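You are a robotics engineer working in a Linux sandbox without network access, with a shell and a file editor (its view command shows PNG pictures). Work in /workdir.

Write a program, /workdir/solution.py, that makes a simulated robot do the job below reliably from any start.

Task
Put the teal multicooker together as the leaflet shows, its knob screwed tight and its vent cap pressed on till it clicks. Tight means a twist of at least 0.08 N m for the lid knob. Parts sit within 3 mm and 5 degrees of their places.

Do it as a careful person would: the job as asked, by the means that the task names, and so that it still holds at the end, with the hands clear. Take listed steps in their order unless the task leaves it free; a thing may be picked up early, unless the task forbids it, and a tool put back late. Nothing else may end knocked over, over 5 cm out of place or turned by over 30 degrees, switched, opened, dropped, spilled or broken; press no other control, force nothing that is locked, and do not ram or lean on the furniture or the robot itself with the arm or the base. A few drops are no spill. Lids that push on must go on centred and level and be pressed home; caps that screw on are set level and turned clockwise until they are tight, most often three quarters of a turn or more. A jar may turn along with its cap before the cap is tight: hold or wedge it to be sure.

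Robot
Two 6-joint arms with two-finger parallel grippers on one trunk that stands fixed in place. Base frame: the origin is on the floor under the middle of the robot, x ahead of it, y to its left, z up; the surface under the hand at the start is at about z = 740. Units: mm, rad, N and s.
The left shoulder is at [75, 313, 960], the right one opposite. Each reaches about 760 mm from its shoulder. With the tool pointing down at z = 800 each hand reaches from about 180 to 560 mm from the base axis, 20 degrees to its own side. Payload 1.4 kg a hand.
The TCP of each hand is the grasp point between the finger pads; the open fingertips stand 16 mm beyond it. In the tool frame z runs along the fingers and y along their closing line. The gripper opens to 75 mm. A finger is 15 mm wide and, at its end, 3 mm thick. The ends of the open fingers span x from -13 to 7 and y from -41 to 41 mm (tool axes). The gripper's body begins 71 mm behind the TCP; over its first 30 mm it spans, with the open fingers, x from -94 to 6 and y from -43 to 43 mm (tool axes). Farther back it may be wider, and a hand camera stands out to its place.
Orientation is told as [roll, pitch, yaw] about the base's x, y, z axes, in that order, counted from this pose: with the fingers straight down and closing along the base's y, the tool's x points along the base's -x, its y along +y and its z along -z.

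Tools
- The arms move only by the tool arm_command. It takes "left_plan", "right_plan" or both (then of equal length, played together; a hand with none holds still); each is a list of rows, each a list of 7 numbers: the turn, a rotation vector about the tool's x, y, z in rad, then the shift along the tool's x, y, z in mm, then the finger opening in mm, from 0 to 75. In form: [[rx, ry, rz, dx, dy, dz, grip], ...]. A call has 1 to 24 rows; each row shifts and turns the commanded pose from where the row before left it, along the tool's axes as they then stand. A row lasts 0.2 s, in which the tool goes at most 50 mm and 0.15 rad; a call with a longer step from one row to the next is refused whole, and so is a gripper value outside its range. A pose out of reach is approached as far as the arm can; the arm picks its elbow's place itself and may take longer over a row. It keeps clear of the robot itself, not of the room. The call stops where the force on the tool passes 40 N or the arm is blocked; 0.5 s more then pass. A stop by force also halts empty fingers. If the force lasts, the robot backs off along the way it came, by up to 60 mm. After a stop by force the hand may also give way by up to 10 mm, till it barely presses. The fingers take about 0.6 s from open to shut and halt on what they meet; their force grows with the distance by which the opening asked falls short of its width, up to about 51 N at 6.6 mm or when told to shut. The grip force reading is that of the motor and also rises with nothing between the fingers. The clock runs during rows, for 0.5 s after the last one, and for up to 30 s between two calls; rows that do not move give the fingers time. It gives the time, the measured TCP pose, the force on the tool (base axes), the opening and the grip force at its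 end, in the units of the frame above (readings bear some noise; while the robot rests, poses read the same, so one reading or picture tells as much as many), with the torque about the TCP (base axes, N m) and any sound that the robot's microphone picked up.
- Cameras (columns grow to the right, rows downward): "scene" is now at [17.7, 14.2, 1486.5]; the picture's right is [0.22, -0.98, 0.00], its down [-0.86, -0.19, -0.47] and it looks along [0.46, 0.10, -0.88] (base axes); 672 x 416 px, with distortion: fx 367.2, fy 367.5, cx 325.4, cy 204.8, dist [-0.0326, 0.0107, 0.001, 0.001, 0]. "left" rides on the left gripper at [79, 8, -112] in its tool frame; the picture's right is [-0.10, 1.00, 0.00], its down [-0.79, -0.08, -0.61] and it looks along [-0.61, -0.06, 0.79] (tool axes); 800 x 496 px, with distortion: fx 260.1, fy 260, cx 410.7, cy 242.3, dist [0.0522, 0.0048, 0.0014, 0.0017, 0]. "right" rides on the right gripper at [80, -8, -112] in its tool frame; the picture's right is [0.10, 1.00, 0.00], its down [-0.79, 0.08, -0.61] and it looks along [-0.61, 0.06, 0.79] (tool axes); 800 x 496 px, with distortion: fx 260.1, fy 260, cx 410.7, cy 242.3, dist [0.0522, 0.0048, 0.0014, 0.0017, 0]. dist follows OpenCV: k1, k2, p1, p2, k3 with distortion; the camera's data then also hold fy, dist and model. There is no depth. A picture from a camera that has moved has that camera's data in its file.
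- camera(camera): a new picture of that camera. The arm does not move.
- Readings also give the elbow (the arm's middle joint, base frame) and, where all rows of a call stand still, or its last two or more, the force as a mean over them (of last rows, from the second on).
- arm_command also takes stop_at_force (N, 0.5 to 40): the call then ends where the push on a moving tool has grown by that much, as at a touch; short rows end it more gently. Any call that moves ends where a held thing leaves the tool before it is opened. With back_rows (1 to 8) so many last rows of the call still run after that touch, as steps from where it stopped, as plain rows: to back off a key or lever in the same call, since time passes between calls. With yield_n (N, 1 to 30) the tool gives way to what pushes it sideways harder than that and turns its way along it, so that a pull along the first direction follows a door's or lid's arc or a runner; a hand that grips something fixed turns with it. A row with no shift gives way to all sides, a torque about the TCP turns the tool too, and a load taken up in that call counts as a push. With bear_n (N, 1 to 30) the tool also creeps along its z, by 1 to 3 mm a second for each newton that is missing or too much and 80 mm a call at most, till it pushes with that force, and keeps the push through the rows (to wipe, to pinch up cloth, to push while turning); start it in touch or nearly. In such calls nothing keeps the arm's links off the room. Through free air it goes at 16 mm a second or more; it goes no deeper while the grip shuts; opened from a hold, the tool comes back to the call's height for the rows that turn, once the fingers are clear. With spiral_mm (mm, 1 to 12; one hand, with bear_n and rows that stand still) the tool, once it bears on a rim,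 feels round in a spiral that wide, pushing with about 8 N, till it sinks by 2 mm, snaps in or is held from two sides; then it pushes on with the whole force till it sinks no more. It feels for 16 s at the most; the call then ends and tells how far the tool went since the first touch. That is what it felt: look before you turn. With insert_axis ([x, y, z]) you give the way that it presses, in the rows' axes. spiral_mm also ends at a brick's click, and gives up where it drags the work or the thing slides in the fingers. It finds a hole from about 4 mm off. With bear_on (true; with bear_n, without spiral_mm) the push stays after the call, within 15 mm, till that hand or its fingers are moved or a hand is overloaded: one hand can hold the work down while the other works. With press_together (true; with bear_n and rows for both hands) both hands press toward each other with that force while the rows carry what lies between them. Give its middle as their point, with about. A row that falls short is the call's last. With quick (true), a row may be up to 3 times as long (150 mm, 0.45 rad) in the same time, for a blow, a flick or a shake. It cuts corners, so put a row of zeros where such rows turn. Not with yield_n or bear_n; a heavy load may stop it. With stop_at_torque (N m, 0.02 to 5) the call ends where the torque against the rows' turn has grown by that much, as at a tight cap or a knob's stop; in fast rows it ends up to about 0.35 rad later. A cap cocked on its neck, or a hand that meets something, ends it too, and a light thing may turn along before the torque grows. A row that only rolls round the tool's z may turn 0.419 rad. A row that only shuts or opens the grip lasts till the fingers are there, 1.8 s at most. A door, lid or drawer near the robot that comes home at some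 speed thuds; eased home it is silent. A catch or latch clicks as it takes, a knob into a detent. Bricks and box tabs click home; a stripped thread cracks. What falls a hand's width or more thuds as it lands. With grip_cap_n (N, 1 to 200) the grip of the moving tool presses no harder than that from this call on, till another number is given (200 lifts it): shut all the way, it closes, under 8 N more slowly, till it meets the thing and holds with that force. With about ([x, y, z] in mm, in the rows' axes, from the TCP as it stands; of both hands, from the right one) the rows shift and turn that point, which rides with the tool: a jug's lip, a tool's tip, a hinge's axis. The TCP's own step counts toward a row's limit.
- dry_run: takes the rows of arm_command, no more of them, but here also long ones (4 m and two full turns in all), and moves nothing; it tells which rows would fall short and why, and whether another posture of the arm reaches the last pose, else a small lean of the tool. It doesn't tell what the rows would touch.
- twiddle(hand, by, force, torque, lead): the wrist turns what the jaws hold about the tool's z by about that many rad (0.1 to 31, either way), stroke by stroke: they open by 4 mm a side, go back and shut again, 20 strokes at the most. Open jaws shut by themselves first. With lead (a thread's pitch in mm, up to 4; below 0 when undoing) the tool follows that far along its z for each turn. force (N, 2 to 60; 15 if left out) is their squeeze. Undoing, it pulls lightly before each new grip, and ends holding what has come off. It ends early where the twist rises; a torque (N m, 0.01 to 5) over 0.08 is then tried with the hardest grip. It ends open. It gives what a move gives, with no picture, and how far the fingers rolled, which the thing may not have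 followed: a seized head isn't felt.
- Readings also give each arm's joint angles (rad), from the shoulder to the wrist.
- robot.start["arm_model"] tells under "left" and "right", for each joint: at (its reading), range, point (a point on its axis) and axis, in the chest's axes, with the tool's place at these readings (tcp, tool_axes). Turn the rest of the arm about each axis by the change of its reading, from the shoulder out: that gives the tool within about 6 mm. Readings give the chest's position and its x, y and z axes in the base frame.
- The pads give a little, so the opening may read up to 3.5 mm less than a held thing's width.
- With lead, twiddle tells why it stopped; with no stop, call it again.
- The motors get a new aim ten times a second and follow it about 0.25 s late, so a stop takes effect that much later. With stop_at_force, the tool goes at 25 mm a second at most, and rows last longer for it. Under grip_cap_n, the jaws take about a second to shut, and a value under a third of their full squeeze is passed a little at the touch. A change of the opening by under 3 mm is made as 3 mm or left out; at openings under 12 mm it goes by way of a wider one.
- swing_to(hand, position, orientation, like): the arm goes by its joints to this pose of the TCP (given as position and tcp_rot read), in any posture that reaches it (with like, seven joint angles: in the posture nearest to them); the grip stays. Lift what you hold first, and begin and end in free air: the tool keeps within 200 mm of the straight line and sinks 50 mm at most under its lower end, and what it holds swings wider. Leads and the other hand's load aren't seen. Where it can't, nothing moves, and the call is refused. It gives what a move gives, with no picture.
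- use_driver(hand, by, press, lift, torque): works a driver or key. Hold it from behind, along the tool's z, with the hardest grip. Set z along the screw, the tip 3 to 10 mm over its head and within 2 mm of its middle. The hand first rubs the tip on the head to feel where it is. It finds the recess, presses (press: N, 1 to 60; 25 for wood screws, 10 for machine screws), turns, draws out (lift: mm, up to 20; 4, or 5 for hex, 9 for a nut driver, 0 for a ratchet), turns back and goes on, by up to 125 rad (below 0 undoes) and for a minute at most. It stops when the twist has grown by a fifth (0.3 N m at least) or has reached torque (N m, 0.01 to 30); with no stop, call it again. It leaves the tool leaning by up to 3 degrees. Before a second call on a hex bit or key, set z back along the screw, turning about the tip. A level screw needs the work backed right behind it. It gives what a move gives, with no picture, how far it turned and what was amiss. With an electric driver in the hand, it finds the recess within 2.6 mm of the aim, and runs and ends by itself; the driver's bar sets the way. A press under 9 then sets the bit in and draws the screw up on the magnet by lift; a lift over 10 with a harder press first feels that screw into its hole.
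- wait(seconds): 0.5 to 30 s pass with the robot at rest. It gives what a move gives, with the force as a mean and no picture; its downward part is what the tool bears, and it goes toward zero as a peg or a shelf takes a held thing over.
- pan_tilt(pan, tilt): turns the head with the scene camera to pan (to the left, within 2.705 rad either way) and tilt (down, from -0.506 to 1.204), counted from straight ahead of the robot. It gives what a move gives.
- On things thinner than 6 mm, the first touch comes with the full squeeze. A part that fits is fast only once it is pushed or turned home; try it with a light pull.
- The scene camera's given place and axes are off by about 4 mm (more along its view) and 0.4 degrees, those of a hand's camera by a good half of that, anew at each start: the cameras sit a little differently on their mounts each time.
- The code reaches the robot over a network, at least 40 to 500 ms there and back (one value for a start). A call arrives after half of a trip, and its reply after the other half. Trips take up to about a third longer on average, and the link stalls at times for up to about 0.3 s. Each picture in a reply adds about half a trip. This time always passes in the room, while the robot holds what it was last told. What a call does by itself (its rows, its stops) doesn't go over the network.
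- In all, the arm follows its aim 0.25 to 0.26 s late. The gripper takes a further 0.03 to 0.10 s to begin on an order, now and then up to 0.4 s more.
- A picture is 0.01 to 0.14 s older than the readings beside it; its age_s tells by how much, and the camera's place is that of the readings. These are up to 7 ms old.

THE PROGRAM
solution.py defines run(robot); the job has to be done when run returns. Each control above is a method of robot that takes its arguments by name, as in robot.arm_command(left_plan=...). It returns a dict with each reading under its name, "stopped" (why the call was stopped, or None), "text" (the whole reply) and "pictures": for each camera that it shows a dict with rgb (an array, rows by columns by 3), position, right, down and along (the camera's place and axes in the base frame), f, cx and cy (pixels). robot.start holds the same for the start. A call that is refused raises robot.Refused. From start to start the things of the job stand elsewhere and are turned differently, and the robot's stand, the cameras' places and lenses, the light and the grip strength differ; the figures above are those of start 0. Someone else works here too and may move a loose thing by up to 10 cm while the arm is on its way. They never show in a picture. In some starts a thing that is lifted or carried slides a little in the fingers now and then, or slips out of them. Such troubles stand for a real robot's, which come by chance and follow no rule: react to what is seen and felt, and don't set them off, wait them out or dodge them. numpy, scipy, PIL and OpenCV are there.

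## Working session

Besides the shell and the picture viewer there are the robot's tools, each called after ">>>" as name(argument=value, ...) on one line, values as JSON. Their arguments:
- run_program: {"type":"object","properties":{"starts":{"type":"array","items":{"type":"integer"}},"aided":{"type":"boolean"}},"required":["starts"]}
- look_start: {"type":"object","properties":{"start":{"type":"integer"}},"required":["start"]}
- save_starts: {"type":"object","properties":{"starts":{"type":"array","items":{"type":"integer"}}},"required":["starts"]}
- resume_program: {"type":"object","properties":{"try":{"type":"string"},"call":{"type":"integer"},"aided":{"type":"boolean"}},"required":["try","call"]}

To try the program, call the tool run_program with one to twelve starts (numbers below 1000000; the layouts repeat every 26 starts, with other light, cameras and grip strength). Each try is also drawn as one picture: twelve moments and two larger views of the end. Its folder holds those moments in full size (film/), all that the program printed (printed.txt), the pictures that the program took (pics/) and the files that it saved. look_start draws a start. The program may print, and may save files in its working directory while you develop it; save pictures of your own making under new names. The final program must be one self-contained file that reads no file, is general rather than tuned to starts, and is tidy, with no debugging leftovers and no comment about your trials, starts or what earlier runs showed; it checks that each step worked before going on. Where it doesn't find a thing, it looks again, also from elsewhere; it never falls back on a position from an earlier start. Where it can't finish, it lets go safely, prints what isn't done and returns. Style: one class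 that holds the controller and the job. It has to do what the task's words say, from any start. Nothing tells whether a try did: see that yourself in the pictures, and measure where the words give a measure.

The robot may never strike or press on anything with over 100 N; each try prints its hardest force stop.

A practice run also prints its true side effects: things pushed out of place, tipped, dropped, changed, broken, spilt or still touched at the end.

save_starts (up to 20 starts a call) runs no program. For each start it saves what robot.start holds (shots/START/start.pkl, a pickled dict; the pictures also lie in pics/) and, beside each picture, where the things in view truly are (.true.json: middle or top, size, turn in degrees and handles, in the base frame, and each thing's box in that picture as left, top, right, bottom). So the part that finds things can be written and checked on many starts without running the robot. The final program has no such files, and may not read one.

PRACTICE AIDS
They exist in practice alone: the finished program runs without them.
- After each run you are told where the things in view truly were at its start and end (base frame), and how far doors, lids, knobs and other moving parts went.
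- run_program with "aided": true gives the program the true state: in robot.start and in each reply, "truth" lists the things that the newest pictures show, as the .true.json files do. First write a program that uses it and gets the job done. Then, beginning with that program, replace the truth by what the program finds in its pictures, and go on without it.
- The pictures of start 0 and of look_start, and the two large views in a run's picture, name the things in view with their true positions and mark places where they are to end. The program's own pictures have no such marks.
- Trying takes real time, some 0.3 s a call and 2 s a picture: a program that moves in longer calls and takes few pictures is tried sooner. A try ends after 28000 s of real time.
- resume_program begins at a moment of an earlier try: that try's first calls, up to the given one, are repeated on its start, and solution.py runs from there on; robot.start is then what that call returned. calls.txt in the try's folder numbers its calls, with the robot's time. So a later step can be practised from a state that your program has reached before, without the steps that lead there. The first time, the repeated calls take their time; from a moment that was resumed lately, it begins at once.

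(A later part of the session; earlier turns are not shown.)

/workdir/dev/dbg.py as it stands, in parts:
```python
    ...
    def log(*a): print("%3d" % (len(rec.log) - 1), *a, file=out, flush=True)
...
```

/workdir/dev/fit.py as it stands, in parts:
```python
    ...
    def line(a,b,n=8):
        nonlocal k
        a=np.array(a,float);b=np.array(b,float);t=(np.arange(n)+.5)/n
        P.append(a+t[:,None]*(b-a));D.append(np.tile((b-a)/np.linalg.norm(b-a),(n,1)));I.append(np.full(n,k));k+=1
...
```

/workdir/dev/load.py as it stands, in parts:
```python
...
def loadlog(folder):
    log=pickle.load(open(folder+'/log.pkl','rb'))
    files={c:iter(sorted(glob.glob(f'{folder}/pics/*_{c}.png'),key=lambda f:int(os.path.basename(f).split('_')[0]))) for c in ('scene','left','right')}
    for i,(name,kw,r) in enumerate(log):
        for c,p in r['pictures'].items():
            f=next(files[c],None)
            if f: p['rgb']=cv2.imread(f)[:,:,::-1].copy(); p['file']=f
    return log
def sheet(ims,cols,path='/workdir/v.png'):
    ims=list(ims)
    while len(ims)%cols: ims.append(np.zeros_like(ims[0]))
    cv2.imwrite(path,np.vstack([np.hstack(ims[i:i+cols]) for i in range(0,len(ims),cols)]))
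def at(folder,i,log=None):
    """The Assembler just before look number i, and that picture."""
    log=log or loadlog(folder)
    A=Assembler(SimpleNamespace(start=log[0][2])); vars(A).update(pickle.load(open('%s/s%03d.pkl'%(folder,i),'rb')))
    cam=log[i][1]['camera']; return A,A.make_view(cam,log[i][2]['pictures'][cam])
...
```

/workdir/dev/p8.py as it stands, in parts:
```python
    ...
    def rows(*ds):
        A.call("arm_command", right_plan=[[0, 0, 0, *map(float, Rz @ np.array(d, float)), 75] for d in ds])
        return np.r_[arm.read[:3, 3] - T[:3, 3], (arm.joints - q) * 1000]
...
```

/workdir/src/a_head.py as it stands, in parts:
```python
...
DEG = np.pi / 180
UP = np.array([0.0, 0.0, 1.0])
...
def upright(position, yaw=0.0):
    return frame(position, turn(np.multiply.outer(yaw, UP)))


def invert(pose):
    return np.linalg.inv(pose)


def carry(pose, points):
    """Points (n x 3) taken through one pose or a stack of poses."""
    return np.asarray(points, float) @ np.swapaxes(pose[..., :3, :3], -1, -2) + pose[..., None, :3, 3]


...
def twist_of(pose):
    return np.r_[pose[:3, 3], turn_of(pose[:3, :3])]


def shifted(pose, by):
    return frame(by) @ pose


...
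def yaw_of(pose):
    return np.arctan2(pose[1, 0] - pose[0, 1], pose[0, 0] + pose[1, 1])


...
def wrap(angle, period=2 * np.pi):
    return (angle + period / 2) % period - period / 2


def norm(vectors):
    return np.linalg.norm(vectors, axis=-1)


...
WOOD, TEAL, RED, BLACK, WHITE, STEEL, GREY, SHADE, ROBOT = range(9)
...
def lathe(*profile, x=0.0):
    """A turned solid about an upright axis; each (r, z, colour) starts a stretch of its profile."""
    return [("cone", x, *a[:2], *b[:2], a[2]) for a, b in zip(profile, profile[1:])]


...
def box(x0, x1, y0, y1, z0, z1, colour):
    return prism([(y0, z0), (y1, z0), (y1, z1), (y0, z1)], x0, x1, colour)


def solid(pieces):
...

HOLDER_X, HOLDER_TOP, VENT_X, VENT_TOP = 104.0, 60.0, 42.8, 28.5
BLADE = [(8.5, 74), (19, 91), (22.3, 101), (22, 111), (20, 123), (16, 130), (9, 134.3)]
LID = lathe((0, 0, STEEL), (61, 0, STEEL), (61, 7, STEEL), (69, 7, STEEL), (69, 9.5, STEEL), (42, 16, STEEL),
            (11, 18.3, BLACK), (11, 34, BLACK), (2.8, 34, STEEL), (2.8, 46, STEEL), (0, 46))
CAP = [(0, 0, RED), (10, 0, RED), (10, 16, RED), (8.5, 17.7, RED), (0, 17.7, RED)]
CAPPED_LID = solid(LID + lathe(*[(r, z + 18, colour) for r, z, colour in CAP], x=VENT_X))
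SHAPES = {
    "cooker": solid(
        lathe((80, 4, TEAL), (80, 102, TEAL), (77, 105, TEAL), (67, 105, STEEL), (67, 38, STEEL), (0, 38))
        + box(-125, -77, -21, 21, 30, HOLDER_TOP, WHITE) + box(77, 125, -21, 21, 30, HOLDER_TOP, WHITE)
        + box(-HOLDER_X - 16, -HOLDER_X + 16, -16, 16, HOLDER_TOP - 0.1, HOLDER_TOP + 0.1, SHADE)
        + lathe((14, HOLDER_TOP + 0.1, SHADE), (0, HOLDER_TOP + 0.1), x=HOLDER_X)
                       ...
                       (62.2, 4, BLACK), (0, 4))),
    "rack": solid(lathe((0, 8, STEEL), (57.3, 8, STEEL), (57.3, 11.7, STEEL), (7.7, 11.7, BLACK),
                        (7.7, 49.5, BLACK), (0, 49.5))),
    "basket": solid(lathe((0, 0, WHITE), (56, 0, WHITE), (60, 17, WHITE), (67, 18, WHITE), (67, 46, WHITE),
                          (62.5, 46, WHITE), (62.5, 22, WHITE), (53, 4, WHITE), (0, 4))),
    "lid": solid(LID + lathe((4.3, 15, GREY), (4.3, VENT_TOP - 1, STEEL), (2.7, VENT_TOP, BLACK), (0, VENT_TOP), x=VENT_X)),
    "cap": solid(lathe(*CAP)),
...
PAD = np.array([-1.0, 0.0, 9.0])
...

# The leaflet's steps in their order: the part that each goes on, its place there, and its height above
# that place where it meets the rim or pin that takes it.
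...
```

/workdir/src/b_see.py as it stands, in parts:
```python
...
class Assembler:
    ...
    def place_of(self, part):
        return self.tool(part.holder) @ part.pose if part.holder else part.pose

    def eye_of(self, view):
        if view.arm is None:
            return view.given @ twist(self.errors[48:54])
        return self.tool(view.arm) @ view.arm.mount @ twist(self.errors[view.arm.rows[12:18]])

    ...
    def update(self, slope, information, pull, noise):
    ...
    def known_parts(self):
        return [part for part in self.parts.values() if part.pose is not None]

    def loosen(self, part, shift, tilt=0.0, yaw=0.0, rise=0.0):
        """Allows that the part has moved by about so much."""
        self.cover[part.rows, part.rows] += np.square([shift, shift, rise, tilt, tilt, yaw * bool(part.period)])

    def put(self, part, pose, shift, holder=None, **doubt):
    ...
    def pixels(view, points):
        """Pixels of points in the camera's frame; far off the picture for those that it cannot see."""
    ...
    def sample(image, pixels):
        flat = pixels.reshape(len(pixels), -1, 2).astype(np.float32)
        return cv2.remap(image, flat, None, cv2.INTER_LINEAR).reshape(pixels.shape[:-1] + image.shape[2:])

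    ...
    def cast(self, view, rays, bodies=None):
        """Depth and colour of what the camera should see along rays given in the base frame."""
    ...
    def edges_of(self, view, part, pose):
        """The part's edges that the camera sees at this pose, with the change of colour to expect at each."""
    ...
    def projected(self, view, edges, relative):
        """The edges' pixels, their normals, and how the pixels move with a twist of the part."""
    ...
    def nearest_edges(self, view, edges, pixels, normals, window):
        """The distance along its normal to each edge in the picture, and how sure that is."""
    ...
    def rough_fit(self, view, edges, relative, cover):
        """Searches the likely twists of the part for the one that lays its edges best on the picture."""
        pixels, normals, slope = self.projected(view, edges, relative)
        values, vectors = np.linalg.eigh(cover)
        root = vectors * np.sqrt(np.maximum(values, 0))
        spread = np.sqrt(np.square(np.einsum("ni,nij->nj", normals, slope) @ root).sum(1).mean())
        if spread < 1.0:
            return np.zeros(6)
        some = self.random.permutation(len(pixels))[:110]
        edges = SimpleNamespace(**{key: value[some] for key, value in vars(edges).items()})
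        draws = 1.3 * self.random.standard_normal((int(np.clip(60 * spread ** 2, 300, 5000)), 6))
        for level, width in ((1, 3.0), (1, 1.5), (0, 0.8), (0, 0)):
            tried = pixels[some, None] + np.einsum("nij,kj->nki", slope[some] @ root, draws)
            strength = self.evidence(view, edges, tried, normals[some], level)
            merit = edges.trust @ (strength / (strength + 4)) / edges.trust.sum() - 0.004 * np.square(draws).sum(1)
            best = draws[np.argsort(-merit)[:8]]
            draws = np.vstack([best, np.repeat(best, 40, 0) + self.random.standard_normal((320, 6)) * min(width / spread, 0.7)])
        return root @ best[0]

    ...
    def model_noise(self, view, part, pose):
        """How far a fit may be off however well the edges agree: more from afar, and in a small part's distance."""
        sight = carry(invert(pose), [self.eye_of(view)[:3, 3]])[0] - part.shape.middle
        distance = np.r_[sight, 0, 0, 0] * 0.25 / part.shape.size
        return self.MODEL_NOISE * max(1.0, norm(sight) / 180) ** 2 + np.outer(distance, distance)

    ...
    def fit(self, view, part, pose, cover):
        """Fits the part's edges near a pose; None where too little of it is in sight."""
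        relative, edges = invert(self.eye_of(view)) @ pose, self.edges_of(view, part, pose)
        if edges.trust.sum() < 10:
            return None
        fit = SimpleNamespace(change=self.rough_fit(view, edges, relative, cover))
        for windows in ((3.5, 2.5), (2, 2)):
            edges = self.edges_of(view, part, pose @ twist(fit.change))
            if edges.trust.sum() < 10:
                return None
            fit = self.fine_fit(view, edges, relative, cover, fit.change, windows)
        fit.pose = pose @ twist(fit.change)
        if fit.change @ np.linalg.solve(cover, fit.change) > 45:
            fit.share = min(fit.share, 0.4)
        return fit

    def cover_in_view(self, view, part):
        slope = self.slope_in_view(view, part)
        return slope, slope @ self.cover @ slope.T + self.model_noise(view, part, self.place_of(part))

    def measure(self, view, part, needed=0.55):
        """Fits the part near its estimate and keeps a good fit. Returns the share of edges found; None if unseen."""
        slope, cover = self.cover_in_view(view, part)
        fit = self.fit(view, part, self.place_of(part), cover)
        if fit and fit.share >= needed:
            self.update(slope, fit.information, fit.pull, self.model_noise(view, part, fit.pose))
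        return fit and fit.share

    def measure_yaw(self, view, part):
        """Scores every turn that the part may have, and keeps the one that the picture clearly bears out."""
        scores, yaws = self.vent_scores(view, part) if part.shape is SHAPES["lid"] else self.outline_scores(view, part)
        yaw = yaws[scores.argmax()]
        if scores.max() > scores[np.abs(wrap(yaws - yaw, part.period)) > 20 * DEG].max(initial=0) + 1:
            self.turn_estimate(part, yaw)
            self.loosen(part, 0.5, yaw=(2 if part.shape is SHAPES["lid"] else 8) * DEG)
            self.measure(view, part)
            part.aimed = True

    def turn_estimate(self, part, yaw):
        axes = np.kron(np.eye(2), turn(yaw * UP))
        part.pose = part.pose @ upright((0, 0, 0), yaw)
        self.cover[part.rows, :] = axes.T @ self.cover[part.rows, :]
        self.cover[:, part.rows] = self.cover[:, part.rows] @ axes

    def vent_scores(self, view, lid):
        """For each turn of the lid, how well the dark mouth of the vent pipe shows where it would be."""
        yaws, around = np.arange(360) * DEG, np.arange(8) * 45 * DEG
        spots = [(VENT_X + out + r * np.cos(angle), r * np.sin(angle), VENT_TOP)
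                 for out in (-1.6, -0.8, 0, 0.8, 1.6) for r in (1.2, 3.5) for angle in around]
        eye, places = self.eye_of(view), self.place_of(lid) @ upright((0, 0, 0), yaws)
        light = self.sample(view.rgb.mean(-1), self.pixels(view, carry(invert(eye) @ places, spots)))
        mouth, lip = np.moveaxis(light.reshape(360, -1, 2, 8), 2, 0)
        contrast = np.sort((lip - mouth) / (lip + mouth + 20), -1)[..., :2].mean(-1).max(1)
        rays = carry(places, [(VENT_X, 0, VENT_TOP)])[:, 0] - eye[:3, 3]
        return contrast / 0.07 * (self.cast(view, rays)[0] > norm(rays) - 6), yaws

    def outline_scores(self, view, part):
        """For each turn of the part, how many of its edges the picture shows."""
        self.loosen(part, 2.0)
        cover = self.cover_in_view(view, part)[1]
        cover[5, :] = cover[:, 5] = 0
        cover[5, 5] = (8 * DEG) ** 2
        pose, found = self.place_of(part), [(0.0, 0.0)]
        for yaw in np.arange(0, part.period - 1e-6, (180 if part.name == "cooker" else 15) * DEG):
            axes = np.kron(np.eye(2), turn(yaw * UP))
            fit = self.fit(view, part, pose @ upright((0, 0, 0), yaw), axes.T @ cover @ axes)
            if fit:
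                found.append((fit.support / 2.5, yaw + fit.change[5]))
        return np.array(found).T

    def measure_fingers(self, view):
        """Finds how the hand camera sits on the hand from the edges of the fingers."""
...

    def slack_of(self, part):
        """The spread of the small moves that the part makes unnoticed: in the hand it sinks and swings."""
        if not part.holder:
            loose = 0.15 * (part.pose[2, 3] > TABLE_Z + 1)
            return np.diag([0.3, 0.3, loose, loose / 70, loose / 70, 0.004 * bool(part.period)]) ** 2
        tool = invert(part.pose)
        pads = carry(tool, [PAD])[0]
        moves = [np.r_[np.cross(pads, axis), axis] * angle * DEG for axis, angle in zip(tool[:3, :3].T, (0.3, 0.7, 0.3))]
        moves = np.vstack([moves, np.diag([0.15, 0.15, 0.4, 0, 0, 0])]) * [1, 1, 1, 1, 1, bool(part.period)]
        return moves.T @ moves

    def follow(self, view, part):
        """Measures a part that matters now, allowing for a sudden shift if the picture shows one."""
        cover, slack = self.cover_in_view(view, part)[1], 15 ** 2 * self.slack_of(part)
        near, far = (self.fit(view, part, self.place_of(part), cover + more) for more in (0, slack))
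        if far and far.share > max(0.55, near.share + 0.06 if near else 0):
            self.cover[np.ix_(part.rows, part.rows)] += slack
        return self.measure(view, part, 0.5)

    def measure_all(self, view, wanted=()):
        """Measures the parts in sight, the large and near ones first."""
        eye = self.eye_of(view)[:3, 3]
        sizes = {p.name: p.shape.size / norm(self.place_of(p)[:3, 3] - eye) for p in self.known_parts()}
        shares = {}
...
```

View /workdir/v.png

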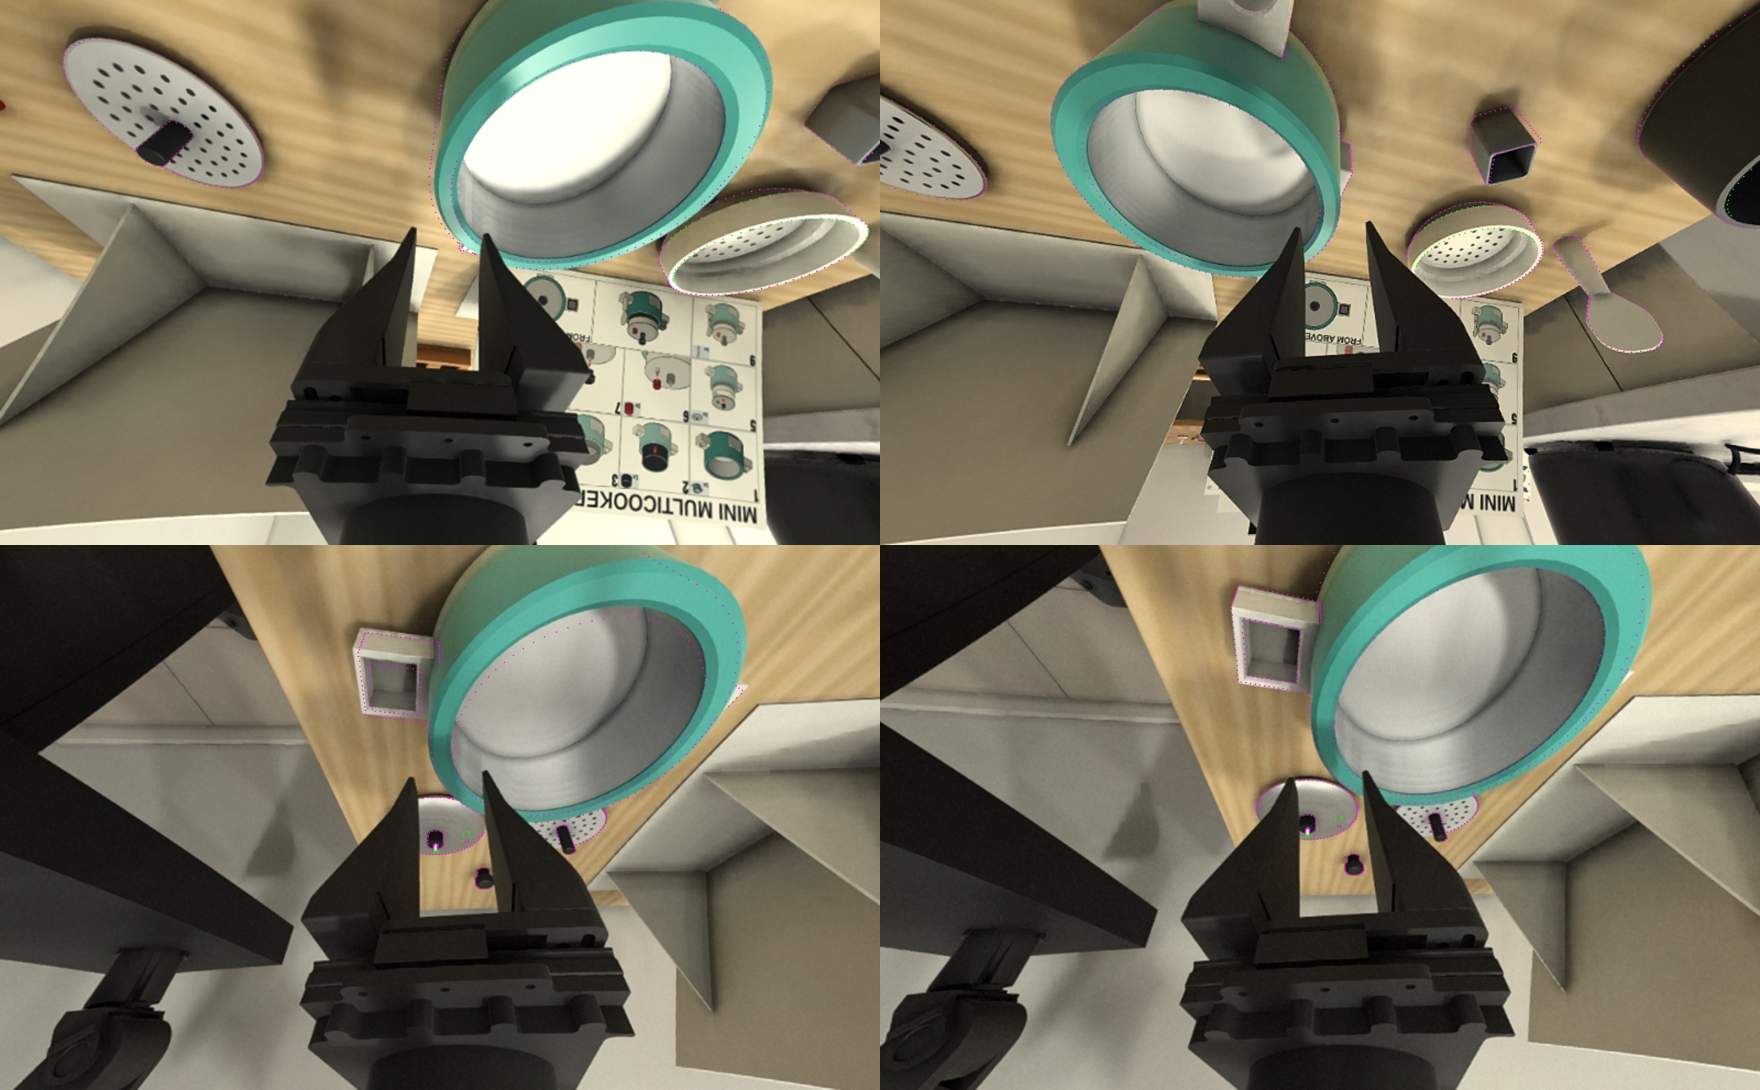

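```bash
cd /workdir; cat > dev/t19.py <<'E'
exec(open('/workdir/dev/load.py').read())
for f in ('015_start3','015_start5'):
    f='/workdir/runs/'+f; log=loadlog(f)
    A,v=at(f,6,log); p=A.parts['cooker']; A.measure_fingers(v)
    slope,cover=A.cover_in_view(v,p); print('sd',np.sqrt(np.diag(cover))*[1,1,1,57,57,57])
    for seed in range(8):
        A.random=np.random.default_rng(seed); t=time.time()
        fit=A.fit(v,p,p.pose,cover); print('  %.2f'%fit.share,fit.change*[1,1,1,57,57,57],'mah %.0f'%(fit.change@np.linalg.solve(cover,fit.change)),'t %.2f'%(time.time()-t))
E
python3 dev/t19.py
```

```text
sd [14.7 16.5  7.4  2.   2.4  3.1]
  0.68 [ -5.3 -14.6   2.9  -1.9  -0.5   2.5] mah 2 t 0.24
  0.68 [ -5.2 -14.7   2.9  -2.   -0.5   2.5] mah 2 t 0.22
  0.54 [ -6.7 -13.6  -0.   -1.3   0.6   3. ] mah 4 t 0.19
  0.61 [ -5.6 -16.2   2.3  -3.9  -0.1   2.9] mah 5 t 0.19
  0.67 [ -5.2 -14.7   2.9  -2.   -0.5   2.5] mah 2 t 0.20
  0.67 [ -5.2 -14.8   2.9  -2.   -0.5   2.5] mah 2 t 0.20
  0.63 [ -5.8 -14.3   3.3  -2.9   0.    2.9] mah 3 t 0.23
  0.68 [ -5.2 -14.7   2.9  -2.   -0.5   2.5] mah 2 t 0.21
sd [11.6 11.7  6.8  2.2  2.2  3.1]
  0.58 [ 6.4  3.2  0.1 -1.5 -0.7  0.5] mah 2 t 0.22
  0.57 [ 6.5  3.   0.  -1.5 -0.8  0.4] mah 2 t 0.21
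  0.57 [ 6.5  3.  -0.  -1.5 -0.8  0.4] mah 2 t 0.21
  0.37 [ 6.9  5.3 -2.  -0.2 -1.1  0.9] mah 1 t 0.19
  0.56 [ 6.6  2.9 -0.2 -1.6 -0.9 -0.6] mah 2 t 0.18
  0.50 [ 9.5  3.6 -2.  -1.1 -2.4  0.1] mah 2 t 0.18
  0.59 [ 6.4  3.4  0.3 -1.4 -0.7  0.6] mah 2 t 0.18
  0.54 [ 6.6  6.3 -2.6  0.2 -1.1 -0.2] mah 1 t 0.18
```

```bash
cd /workdir; cat >> dev/load.py <<'E'
def status(A,v,p,pose=None,s=2,crop=True):
    """Overlay: green found, red missed, yellow weak; a tick shows the offset x4."""
    pose=A.place_of(p) if pose is None else pose
    e=A.edges_of(v,p,pose); px,n,_=A.projected(v,e,invert(A.eye_of(v))@pose); off,sure=A.nearest_edges(v,e,px,n,3.5)
    im=cv2.resize(np.clip(v.rgb[:,:,::-1]*0.85,0,255).astype(np.uint8),None,fx=s,fy=s,interpolation=cv2.INTER_CUBIC)
    U=lambda u:tuple(((u+.5)*s-.5).round().astype(int))
    for u,m,o,su in zip(px,n,off,sure):
        c=(0,255,255) if su<0.5 else (0,255,0) if abs(o)<1.1 else (0,0,255)
        cv2.circle(im,U(u),2,c,-1)
        if su>=0.5: cv2.line(im,U(u),U(u+3*o*m),c,1)
    if crop:
        c=((px.min(0)+px.max(0))/2*s).astype(int); W,H=800,620; x=int(np.clip(c[0]-W/2,0,im.shape[1]-W)); y=int(np.clip(c[1]-H/2,0,im.shape[0]-H)); im=im[y:y+H,x:x+W]
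    return im
E
cat > dev/t20.py <<'E'
exec(open('/workdir/dev/load.py').read())
ims=[]
for f,i in (('015_start3',11),('015_start5',11),('015_start3',14),('015_start5',6)):
    f='/workdir/runs/'+f; log=loadlog(f)
    while log[i][0]!='camera': i+=1
    A,v=at(f,i,log); p=A.parts['cooker']; A.measure_fingers(v)
    slope,cover=A.cover_in_view(v,p); fit=max((A.fit(v,p,p.pose,cover) for _ in range(4)),key=lambda f:f.share); print(fit.share)
    ims.append(status(A,v,p,fit.pose))
sheet(ims,2)
E
python3 dev/t20.py
```

```text
0.7016409494781102
0.6429378520200495
0.6233961304387655
0.5848597988206453
```

View /workdir/v.png

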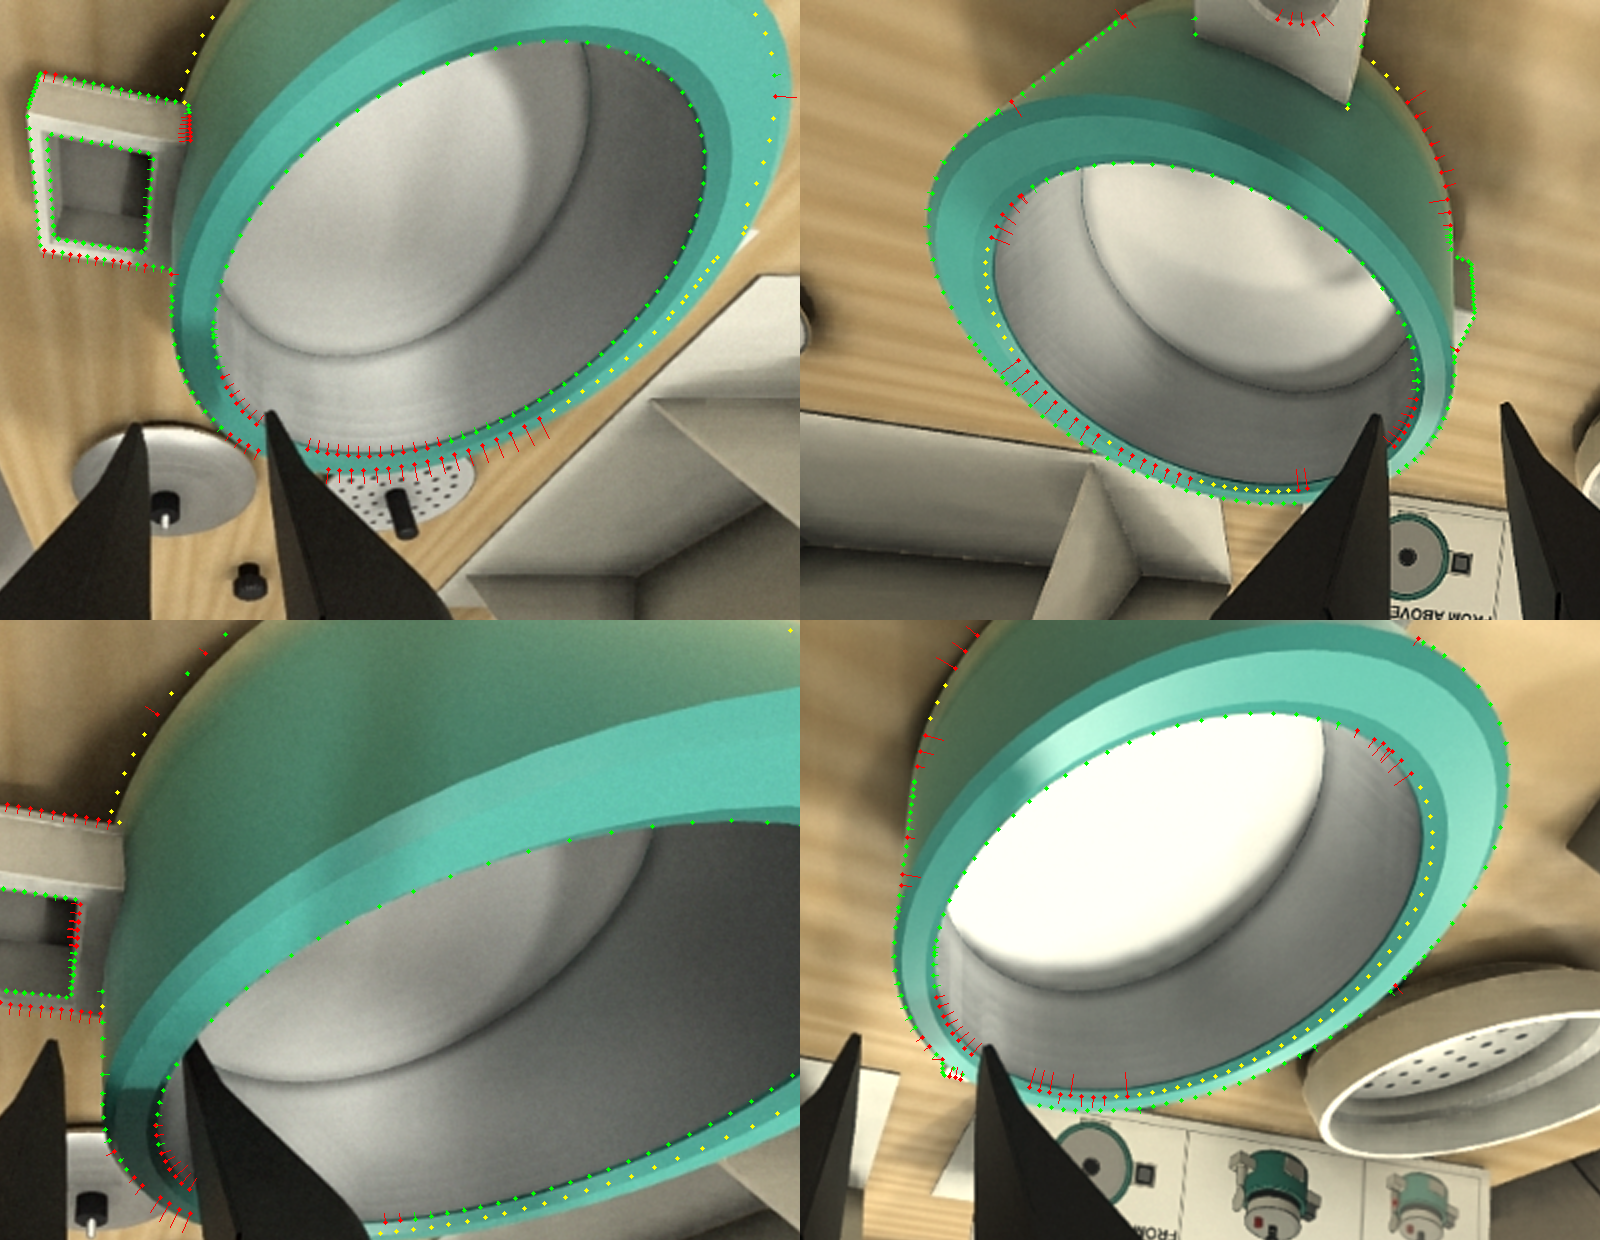

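```bash
cd /workdir; python3 - <<'E'
s=open('src/a_head.py').read()
s=s.replace("(77, 105, TEAL), (67, 105, STEEL), (67, 38, STEEL), (0, 38))","(77, 105, TEAL), (67, 105, TEAL), (67, 101, STEEL), (67, 38, STEEL), (0, 38))")
open('src/a_head.py','w').write(s)
E
cat > dev/refine.py <<'E'
"""refine.py part run:from:to ...  -- least squares for the model's dimensions"""
exec(open('/workdir/dev/load.py').read())
name=sys.argv[1]; rows=[]; keys={}
def features(shape,P,D):
    out=[]
    for p,d in zip(P,D):
        f=[]
        ring=[(x,r,z) for x,r,z in shape.rings if abs(np.hypot(p[0]-x,p[1])-r)<1e-4]
        online=any(norm(np.cross(p-a,b-a))<1e-6*norm(b-a) for a,b in shape.lines)
        if ring and not online:
            x,r,z=ring[0]; f.append((('r',x,r),np.array([p[0]-x,p[1],0])/r))
            if abs(d[2])<1e-6: f.append((('z',round(p[2],2)),UP))
            if x: f.append((('cx',x),np.eye(3)[0]))
        elif online:
            for k in range(3):
                if abs(d[k])<1e-6: f.append((('xyz'[k],round(p[k],2)),np.eye(3)[k]))
        out.append(f)
    return out
views=[]
for spec in sys.argv[2:]:
    f,a,b=spec.split(':'); f='/workdir/runs/'+f; log=loadlog(f)
    idx=[i for i in range(int(a),min(int(b),len(log))) if log[i][0]=='camera' and log[i][1]['camera']!='scene']
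    for i in idx:
        A,v=at(f,i,log); p=A.parts[name]
        for q in A.parts.values(): q.shape=CAPPED_LID if q.name=='lid' and A.parts['cap'].seated else SHAPES[q.name]
        if p.pose is None or not p.aimed and name!='cooker': continue
        if p.shape.size/norm(carry(A.place_of(p),[p.shape.middle])[0]-A.eye_of(v)[:3,3])<(0.35 if p.shape.size>60 else 0.1): continue
        slope,cover=A.cover_in_view(v,p); cover=cover+np.diag([1,1,1,.01,.01,.01*bool(p.period)])**2
        fit=A.fit(v,p,A.place_of(p),cover)
        if not fit or fit.share<0.5: continue
        e=A.edges_of(v,p,fit.pose); px,n,sl=A.projected(v,e,invert(A.eye_of(v))@fit.pose); off,sure=A.nearest_edges(v,e,px,n,3.5)
        J=np.einsum('ni,nij->nj',n,sl); F=features(p.shape,e.points,e.directions)
        for f_ in F:
            for k,_ in f_: keys.setdefault(k,len(keys))
        views.append((J,F,off,sure*e.trust,cover,fit.change,fit.share,sure))
K=len(keys); d=np.zeros(K); print(len(views),'views, share',np.percentile([v[6] for v in views],[5,50,95])*100)
V=[]
for J,F,off,w,cover,ch,_,sure in views:
    G=np.zeros((len(J),K))
    for i,f in enumerate(F):
        for k,way in f: G[i,keys[k]]+=J[i,:3]@way
    V.append([J,G,off,w,np.linalg.inv(cover),ch,np.zeros(6),sure])
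for it in range(12):
    H=np.eye(K)/0.7**2*30; g=np.zeros(K)
    for k,i in keys.items():
        if k in FIX.get(name,()) if 'FIX' in globals() else False: H[i,i]+=1e6
    for v in V:
        J,G,off,w,Pi,ch,c,_=v; r=off-J@c-G@d; W=w/(1+(r/(1.5 if it<5 else 0.8))**2)**2/0.8**2
        Hc=J.T@(J*W[:,None])+Pi; B=J.T@(G*W[:,None]); gc=J.T@(W*off)-Pi@ch; v.append((Hc,B,gc))
        H+=G.T@(G*W[:,None])-B.T@np.linalg.solve(Hc,B); g+=G.T@(W*off)-B.T@np.linalg.solve(Hc,gc)
    d=np.linalg.solve(H,g)
    for v in V: Hc,B,gc=v.pop(); v[6]=np.linalg.solve(Hc,gc-B@d)
for k in sorted(keys,key=str):
    i=keys[k]; m=[v[1][:,i]!=0 for v in V]; r=np.concatenate([(v[2]-v[0]@v[6]-v[1]@d)[mm] for v,mm in zip(V,m)]); s=np.concatenate([v[7][mm] for v,mm in zip(V,m)])
    if len(r)>30: print('%s %s -> %.1f (n %d found %.2f)'%(k[0],[float(x) for x in k[1:]],k[-1]+d[i],len(r),(s*(np.abs(r)<1.1)).mean()))
E
python3 dev/refine.py cooker 015_start3:5:66 015_start3:482:520 015_start5:5:66 015_start5:487:530 014_start3:5:66 > /tmp/a.txt 2>&1 &
python3 dev/refine.py pot 015_start3:34:112 015_start5:34:130 014_start3:20:130 > /tmp/b.txt 2>&1; wait; cat /tmp/a.txt /tmp/b.txt
```

```text
50 views, share [64.  76.1 84.5]
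cx [104.0] -> 103.9 (n 428 found 0.88)
r [0.0, 67.0] -> 66.5 (n 2683 found 0.82)
r [0.0, 77.0] -> 77.7 (n 749 found 0.98)
r [0.0, 80.0] -> 79.7 (n 2115 found 0.67)
r [104.0, 14.0] -> 13.9 (n 428 found 0.88)
x [-120.0] -> -119.9 (n 510 found 0.91)
x [-125.0] -> -125.2 (n 546 found 0.94)
x [-77.0] -> -77.1 (n 74 found 0.18)
x [-88.0] -> -88.5 (n 400 found 0.98)
x [125.0] -> 124.8 (n 525 found 0.94)
x [27.5] -> 27.3 (n 127 found 0.87)
x [77.0] -> 77.6 (n 149 found 0.90)
y [-16.0] -> -15.7 (n 500 found 0.95)
y [-21.0] -> -21.2 (n 656 found 0.96)
y [-85.0] -> -84.8 (n 161 found 0.96)
y [16.0] -> 16.1 (n 478 found 0.97)
y [21.0] -> 20.7 (n 1185 found 0.84)
z [101.0] -> 101.2 (n 1317 found 0.87)
z [102.0] -> 102.7 (n 942 found 0.92)
z [105.0] -> 104.6 (n 2080 found 0.85)
z [22.0] -> 22.1 (n 31 found 0.38)
z [30.0] -> 30.3 (n 603 found 0.88)
z [4.0] -> 3.8 (n 589 found 0.22)
z [59.9] -> 59.7 (n 944 found 0.95)
z [60.0] -> 60.3 (n 1164 found 0.94)
z [60.1] -> 59.7 (n 1372 found 0.93)
z [62.0] -> 62.0 (n 35 found 0.95)
39 views, share [59.4 71.5 85.8]
r [0.0, 62.2] -> 62.2 (n 1106 found 0.80)
r [0.0, 65.5] -> 65.6 (n 2829 found 0.71)
z [3.0] -> 3.0 (n 622 found 0.34)
z [85.0] -> 85.0 (n 2632 found 0.85)
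```

```bash
cd /workdir; (python3 dev/refine.py basket 015_start3:97:118 015_start5:98:160 014_start3:60:200; python3 dev/refine.py rack 015_start3:64:97 015_start5:65:98 014_start3:50:100; python3 dev/refine.py cup 015_start3:441:462 015_start5:419:432 014_start3:200:500;  python3 dev/refine.py paddle 015_start3:482:530 015_start5:487:530 014_start3:200:500 ) > /tmp/a.txt 2>&1 &
(python3 dev/refine.py lid 015_start3:132:215 015_start5:129:260 014_start3:100:250; python3 dev/refine.py cap 015_start3:191:215 015_start5:160:190 014_start3:100:250; python3 dev/refine.py knob 015_start3:223:300 015_start5:203:330 )> /tmp/b.txt 2>&1; wait; cat /tmp/a.txt /tmp/b.txt
```

```text
30 views, share [65.3 88.9 99.2]
r [0.0, 56.0] -> 56.4 (n 181 found 0.63)
r [0.0, 62.5] -> 62.7 (n 736 found 0.80)
r [0.0, 67.0] -> 66.8 (n 2376 found 0.91)
z [0.0] -> -0.3 (n 181 found 0.63)
z [18.0] -> 18.2 (n 831 found 0.93)
z [46.0] -> 46.2 (n 1801 found 0.88)
21 views, share [73.  76.8 89.3]
r [0.0, 57.3] -> 57.6 (n 1745 found 0.91)
r [0.0, 7.7] -> 7.9 (n 836 found 0.92)
z [11.7] -> 11.3 (n 1291 found 0.95)
z [49.5] -> 48.8 (n 176 found 0.78)
z [8.0] -> 9.0 (n 721 found 0.85)
9 views, share [75.2 79.6 87.8]
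x [-13.0] -> -13.1 (n 230 found 0.87)
x [-14.8] -> -14.7 (n 373 found 0.78)
y [-13.0] -> -13.0 (n 228 found 0.93)
y [-14.8] -> -14.8 (n 241 found 0.90)
y [13.0] -> 13.3 (n 110 found 0.78)
y [14.8] -> 14.6 (n 181 found 0.92)
z [0.0] -> 0.0 (n 181 found 0.57)
z [51.9] -> 52.0 (n 285 found 0.88)
z [52.0] -> 52.0 (n 128 found 0.83)
z [52.1] -> 52.0 (n 283 found 0.87)
12 views, share [70.5 86.6 92.8]
r [0.0, 12.9] -> 13.0 (n 416 found 0.77)
r [0.0, 8.3] -> 8.1 (n 110 found 0.91)
x [-1.7] -> -1.7 (n 177 found 0.84)
x [1.7] -> 1.7 (n 181 found 0.76)
z [0.0] -> -0.0 (n 170 found 0.78)
z [21.0] -> 21.0 (n 56 found 0.79)
z [74.0] -> 74.0 (n 110 found 0.91)
63 views, share [70.3 87.  95.5]
cx [42.8] -> 43.2 (n 1317 found 0.84)
r [0.0, 11.0] -> 10.9 (n 2512 found 0.96)
r [0.0, 2.8] -> 2.9 (n 1264 found 0.67)
r [0.0, 69.0] -> 69.0 (n 4526 found 0.87)
r [42.8, 10.0] -> 9.7 (n 246 found 0.85)
r [42.8, 2.7] -> 2.6 (n 351 found 0.97)
r [42.8, 4.3] -> 4.7 (n 687 found 0.77)
r [42.8, 8.5] -> 8.4 (n 33 found 0.99)
z [18.0] -> 18.1 (n 92 found 0.67)
z [18.3] -> 17.9 (n 1039 found 0.96)
z [27.5] -> 27.6 (n 312 found 0.73)
z [28.5] -> 28.8 (n 351 found 0.97)
z [34.0] -> 34.0 (n 1146 found 0.88)
z [35.7] -> 35.6 (n 33 found 0.99)
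z [46.0] -> 45.5 (n 303 found 0.43)
z [7.0] -> 7.2 (n 1231 found 0.82)
z [9.5] -> 9.7 (n 3295 found 0.89)
Traceback (most recent call last):
  File "/workdir/dev/refine.py", line 36, in <module>
    K=len(keys); d=np.zeros(K); print(len(views),'views, share',np.percentile([v[6] for v in views],[5,50,95])*100)
                                                                ~~~~~~~~~~~~~^^^^^^^^^^^^^^^^^^^^^^^^^^^^^^^^^
IndexError: index -1 is out of bounds for axis 0 with size 0
61 views, share [78.2 88.8 94.3]
r [0.0, 11.0] -> 10.9 (n 649 found 0.78)
r [0.0, 14.1] -> 14.2 (n 909 found 0.97)
r [0.0, 16.7] -> 16.8 (n 2167 found 0.78)
z [0.0] -> -0.0 (n 482 found 0.75)
z [16.0] -> 16.1 (n 1228 found 0.62)
z [26.3] -> 26.5 (n 570 found 0.98)
z [30.0] -> 29.7 (n 909 found 0.97)
```

```bash
cd /workdir; cp -r src /tmp/src_015; python3 - <<'E'
import re
def sub(path, old, new, count=1):
    s=open(path).read()
    assert old in s, (path, old[:60])
    open(path,'w').write(s.replace(old,new,count))
H='src/a_head.py'
sub(H,'''HOLDER_X, HOLDER_TOP, VENT_X, VENT_TOP = 104.0, 60.0, 42.8, 28.5''','''HOLDER_X, HOLDER_TOP, VENT_X, VENT_TOP = 104.0, 60.0, 43.1, 28.7''')
sub(H,'''LID = lathe((0, 0, STEEL), (61, 0, STEEL), (61, 7, STEEL), (69, 7, STEEL), (69, 9.5, STEEL), (42, 16, STEEL),
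            (11, 18.3, BLACK), (11, 34, BLACK), (2.8, 34, STEEL), (2.8, 46, STEEL), (0, 46))''',
'''LID = lathe((0, 0, STEEL), (61, 0, STEEL), (61, 7, STEEL), (69, 7, STEEL), (69, 9.6, STEEL), (42, 16, STEEL),
            (11, 18, BLACK), (11, 34, BLACK), (2.9, 34, STEEL), (2.9, 46, STEEL), (0, 46))''')
sub(H,'''        lathe((80, 4, TEAL), (80, 102, TEAL), (77, 105, TEAL), (67, 105, TEAL), (67, 101, STEEL), (67, 38, STEEL), (0, 38))
''','''        lathe((79.8, 4, TEAL), (79.8, 102.7, TEAL), (77.7, 104.8, TEAL), (66.6, 104.8, TEAL), (66.6, 101.2, STEEL),
              (66.6, 38, STEEL), (0, 38))
''')
sub(H,"box(-HOLDER_X - 16, -HOLDER_X + 16, -16, 16,","box(-HOLDER_X - 15.9, -HOLDER_X + 15.9, -15.9, 15.9,")
sub(H,'''lathe((0, 8, STEEL), (57.3, 8, STEEL), (57.3, 11.7, STEEL), (7.7, 11.7, BLACK),
                        (7.7, 49.5, BLACK), (0, 49.5))''','''lathe((0, 9, STEEL), (57.6, 9, STEEL), (57.6, 11.4, STEEL), (7.9, 11.4, BLACK),
                        (7.9, 49, BLACK), (0, 49))''')
sub(H,'''    "lid": solid(LID + lathe((4.3, 15, GREY), (4.3, VENT_TOP - 1, STEEL), (2.7, VENT_TOP, BLACK), (0, VENT_TOP), x=VENT_X)),''',
'''    "lid": solid(LID + lathe((4.6, 15, GREY), (4.6, VENT_TOP - 1, STEEL), (2.6, VENT_TOP, BLACK), (0, VENT_TOP),
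                             x=VENT_X)),''')
s=open(H).read()
s=s[:s.index("# The leaflet's steps in their order")]+'''# The leaflet's parts in their order: the part that each goes on, its place there, its height above that place
# where it meets the rim or pin that takes it, and where it comes to rest if it isn't pressed or screwed.
Seat = namedtuple("Seat", "under place entry proud", defaults=(0.0,))
SEATS = {
    "pot": Seat("cooker", (0, 0, 39.5), 65.3),
    "rack": Seat("pot", (0, 0, 4), 81),
    "basket": Seat("pot", (0, 0, 67), 18),
    "lid": Seat("basket", (0, 0, 39), 7),
    "cap": Seat("lid", (VENT_X, 0, 18), 10.7, 1.0),
    "knob": Seat("lid", (0, 0, 34), 12, 4.0),
    "cup": Seat("cooker", (-HOLDER_X, 0, 34.7), 25.3),
    "paddle": Seat("cooker", (HOLDER_X, 0, 34.7), 25.3),
}
KNOB_HEIGHT = sum(SEATS[name].place[2] for name in ("pot", "basket", "lid", "knob"))
'''
s=s.replace('''def shifted(pose, by):''','''def adjoint(pose):
    """Takes a twist in the pose's own axes into the frame in which the pose is told."""
    axes = pose[:3, :3]
    return np.block([[axes, np.cross(pose[:3, 3], axes.T).T], [np.zeros((3, 3)), axes]])


def shifted(pose, by):''')
open(H,'w').write(s)

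B='src/b_see.py'
sub(B,'''    def loosen(self, part, shift, tilt=0.0, yaw=0.0, rise=0.0):
        """Allows that the part has moved by about so much."""
        self.cover[part.rows, part.rows] += np.square([shift, shift, rise, tilt, tilt, yaw * bool(part.period)])
''','''    def load_of(self, part):
        """The part and all that is seated on it."""
        load = {part.name: part}
        for other in self.known_parts():
            if other.seated and not other.holder and SEATS[other.name].under in load:
                load[other.name] = other
        return list(load.values())

    def allow(self, part, spread):
        """Allows that the part, with all that is on it, has made a move of this covariance."""
        moves = np.zeros((len(self.cover), 6))
        for other in self.load_of(part):
            moves[other.rows] = adjoint(invert(other.pose) @ part.pose)
            moves[other.rows[5]] *= bool(other.period)
        self.cover += moves @ spread @ moves.T

    def loosen(self, part, shift, tilt=0.0, yaw=0.0, rise=0.0):
        self.allow(part, np.diag([shift, shift, rise, tilt, tilt, yaw * bool(part.period)]) ** 2)

    def rest(self, part, proud=0.0):
        """Takes it as given that the part lies level on its seat."""
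        seat = SEATS[part.name]
        under = self.parts[seat.under]
        relative = invert(under.pose) @ part.pose
        wanted = upright(seat.place + proud * UP, yaw_of(relative))
        slope = np.zeros((6, len(self.cover)))
        slope[:, part.rows], slope[:, under.rows] = np.eye(6), -adjoint(invert(relative))
        information = np.diag([1 / 3, 1 / 3, 1 / (0.25 + proud / 4), 1 / 0.003, 1 / 0.003, 0]) ** 2
        self.update(slope, information, information @ twist_of(invert(relative) @ wanted), np.zeros((6, 6)))
''')
sub(B,'''        fit = SimpleNamespace(change=self.rough_fit(view, edges, relative, cover))
        for windows in ((3.5, 2.5), (2, 2)):
''','''        fit = SimpleNamespace(change=self.rough_fit(view, edges, relative, cover))
        wide = norm(relative[:3, 3]) < 4 * part.shape.size and np.trace(cover[:3, :3]) > 50
        for windows in ((8, 6, 4.5),) * wide + ((3.5, 2.5), (2, 2)):
''')
s=open(B).read()
a=s.index("    def measure(self, view, part, needed=0.55):"); b=s.index("    def measure_yaw(")
s=s[:a]+'''    def best_fit(self, view, part, cover, tries):
        """The best of a few fits near the part's estimate."""
        best = self.fit(view, part, self.place_of(part), cover)
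        for _ in range(tries - 1):
            if best and best.share < 0.72:
                other = self.fit(view, part, self.place_of(part), cover)
                best = other if other and other.share > best.share else best
        return best

    def measure(self, view, part, wanted=False):
        """Fits the part near its estimate and keeps a good fit; a wanted part may also have made a sudden move.

        Returns the share of its edges that were found, or None if it is out of sight.
        """
        slope, cover = self.cover_in_view(view, part)
        fit = self.best_fit(view, part, cover, 3 if wanted else 1)
        if wanted and fit and fit.share < 0.8:
            jump = 15 ** 2 * self.slack_of(part)
            far = self.best_fit(view, part, cover + jump, 2)
            if far and far.share > max(0.55, fit.share + 0.08):
                self.allow(part, jump)
                fit = far
        if fit and fit.share >= (0.5 if wanted else 0.65):
            self.update(slope, fit.information, fit.pull, self.model_noise(view, part, fit.pose))
        return fit and fit.share

'''+s[b:]
a=s.index("    def measure_yaw("); b=s.index("    def turn_estimate(")
s=s[:a]+'''    def measure_yaw(self, view, part):
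        """Scores every turn that the part may have, and keeps the one that the picture clearly bears out."""
        scores, yaws = self.vent_scores(view, part) if part.name == "lid" else self.outline_scores(view, part)
        yaw = yaws[scores.argmax()]
        if scores.max() > scores[np.abs(wrap(yaws - yaw, part.period)) > 25 * DEG].max(initial=0) + 1:
            self.turn_estimate(part, yaw)
            self.loosen(part, 0.5, yaw=(2 if part.shape is SHAPES["lid"] else 8) * DEG)
            self.measure(view, part, wanted=True)
            part.aimed = True

'''+s[b:]
a=s.index("    def vent_scores("); b=s.index("    def outline_scores(")
s=s[:a]+'''    def vent_scores(self, view, lid):
        """For each turn of the lid, how well the vent's red cap or dark mouth shows where it would be."""
        yaws, around = np.arange(360) * DEG, np.arange(8) * 45 * DEG
        eye, places = self.eye_of(view), self.place_of(lid) @ upright((0, 0, 0), yaws)
        capped = lid.shape is CAPPED_LID
        top, radii = (35.0, (4.0, 8.0)) if capped else (VENT_TOP, (1.2, 3.5))
        spots = [(VENT_X + out + r * np.cos(angle), r * np.sin(angle), top)
                 for out in (-1.6, -0.8, 0, 0.8, 1.6) for r in radii for angle in around]
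        rgb = self.sample(view.rgb, self.pixels(view, carry(invert(eye) @ places, spots))).reshape(360, -1, 2, 8, 3)
        if capped:
            redness = (rgb[..., 0] - rgb[..., 1]) / (rgb[..., 0] + rgb[..., 1] + 30)
            return 3 * np.clip((redness - 0.15) / 0.15, 0, 1).mean((1, 2, 3)), yaws
        mouth, lip = np.moveaxis(rgb.mean(-1), 2, 0)
        contrast = np.sort((lip - mouth) / (lip + mouth + 20), -1)[..., :2].mean(-1).max(1)
        rays = carry(places, [(VENT_X, 0, VENT_TOP)])[:, 0] - eye[:3, 3]
        return contrast / 0.07 * (self.cast(view, rays)[0] > norm(rays) - 6), yaws

'''+s[b:]
s=s[:s.index("    def slack_of(")]+'''    def slack_of(self, part):
        """The spread of the small moves that the part makes unnoticed: in the hand it sinks and swings."""
        if not part.holder:
            shift = 0.1 if part.seated else 0.35
            return np.diag([shift, shift, 0, 0, 0, 0.004 * bool(part.period)]) ** 2
        tool = invert(part.pose)
        pads = carry(tool, [PAD])[0]
        moves = [np.r_[np.cross(pads, axis), axis] * angle * DEG for axis, angle in zip(tool[:3, :3].T, (0.3, 0.5, 0.3))]
        moves = np.vstack([moves, np.diag([0.15, 0.15, 0.4, 0, 0, 0])]) * [1, 1, 1, 1, 1, bool(part.period)]
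        return moves.T @ moves

    def measure_all(self, view, wanted=()):
        """Measures the parts in sight, the large and near ones first."""
        eye = self.eye_of(view)[:3, 3]
        sizes = {p.name: p.shape.size / norm(self.place_of(p)[:3, 3] - eye) for p in self.known_parts()}
        shares = {}
        for name in sorted(sizes, key=sizes.get, reverse=True):
            part = self.parts[name]
            if name in wanted or not part.holder and (not view.arm or sizes[name] > 0.04):
                self.allow(part, self.slack_of(part) * (1 if part.holder or part.seated else 0.2))
                shares[name] = self.measure(view, part, name in wanted)
        return shares
'''
open(B,'w').write(s)
E
python3 dev/t19.py
```

```text
sd [14.7 16.5  7.4  2.   2.4  3.1]Traceback (most recent call last):
  File "/workdir/dev/t19.py", line 8, in <module>
    fit=A.fit(v,p,p.pose,cover); print('  %.2f'%fit.share,fit.change*[1,1,1,57,57,57],'mah %.0f'%(fit.change@np.linalg.solve(cover,fit.change)),'t %.2f'%(time.time()-t))
  File "<string>", line 715, in fit
TypeError: can't multiply sequence by non-int of type 'numpy.bool'
```

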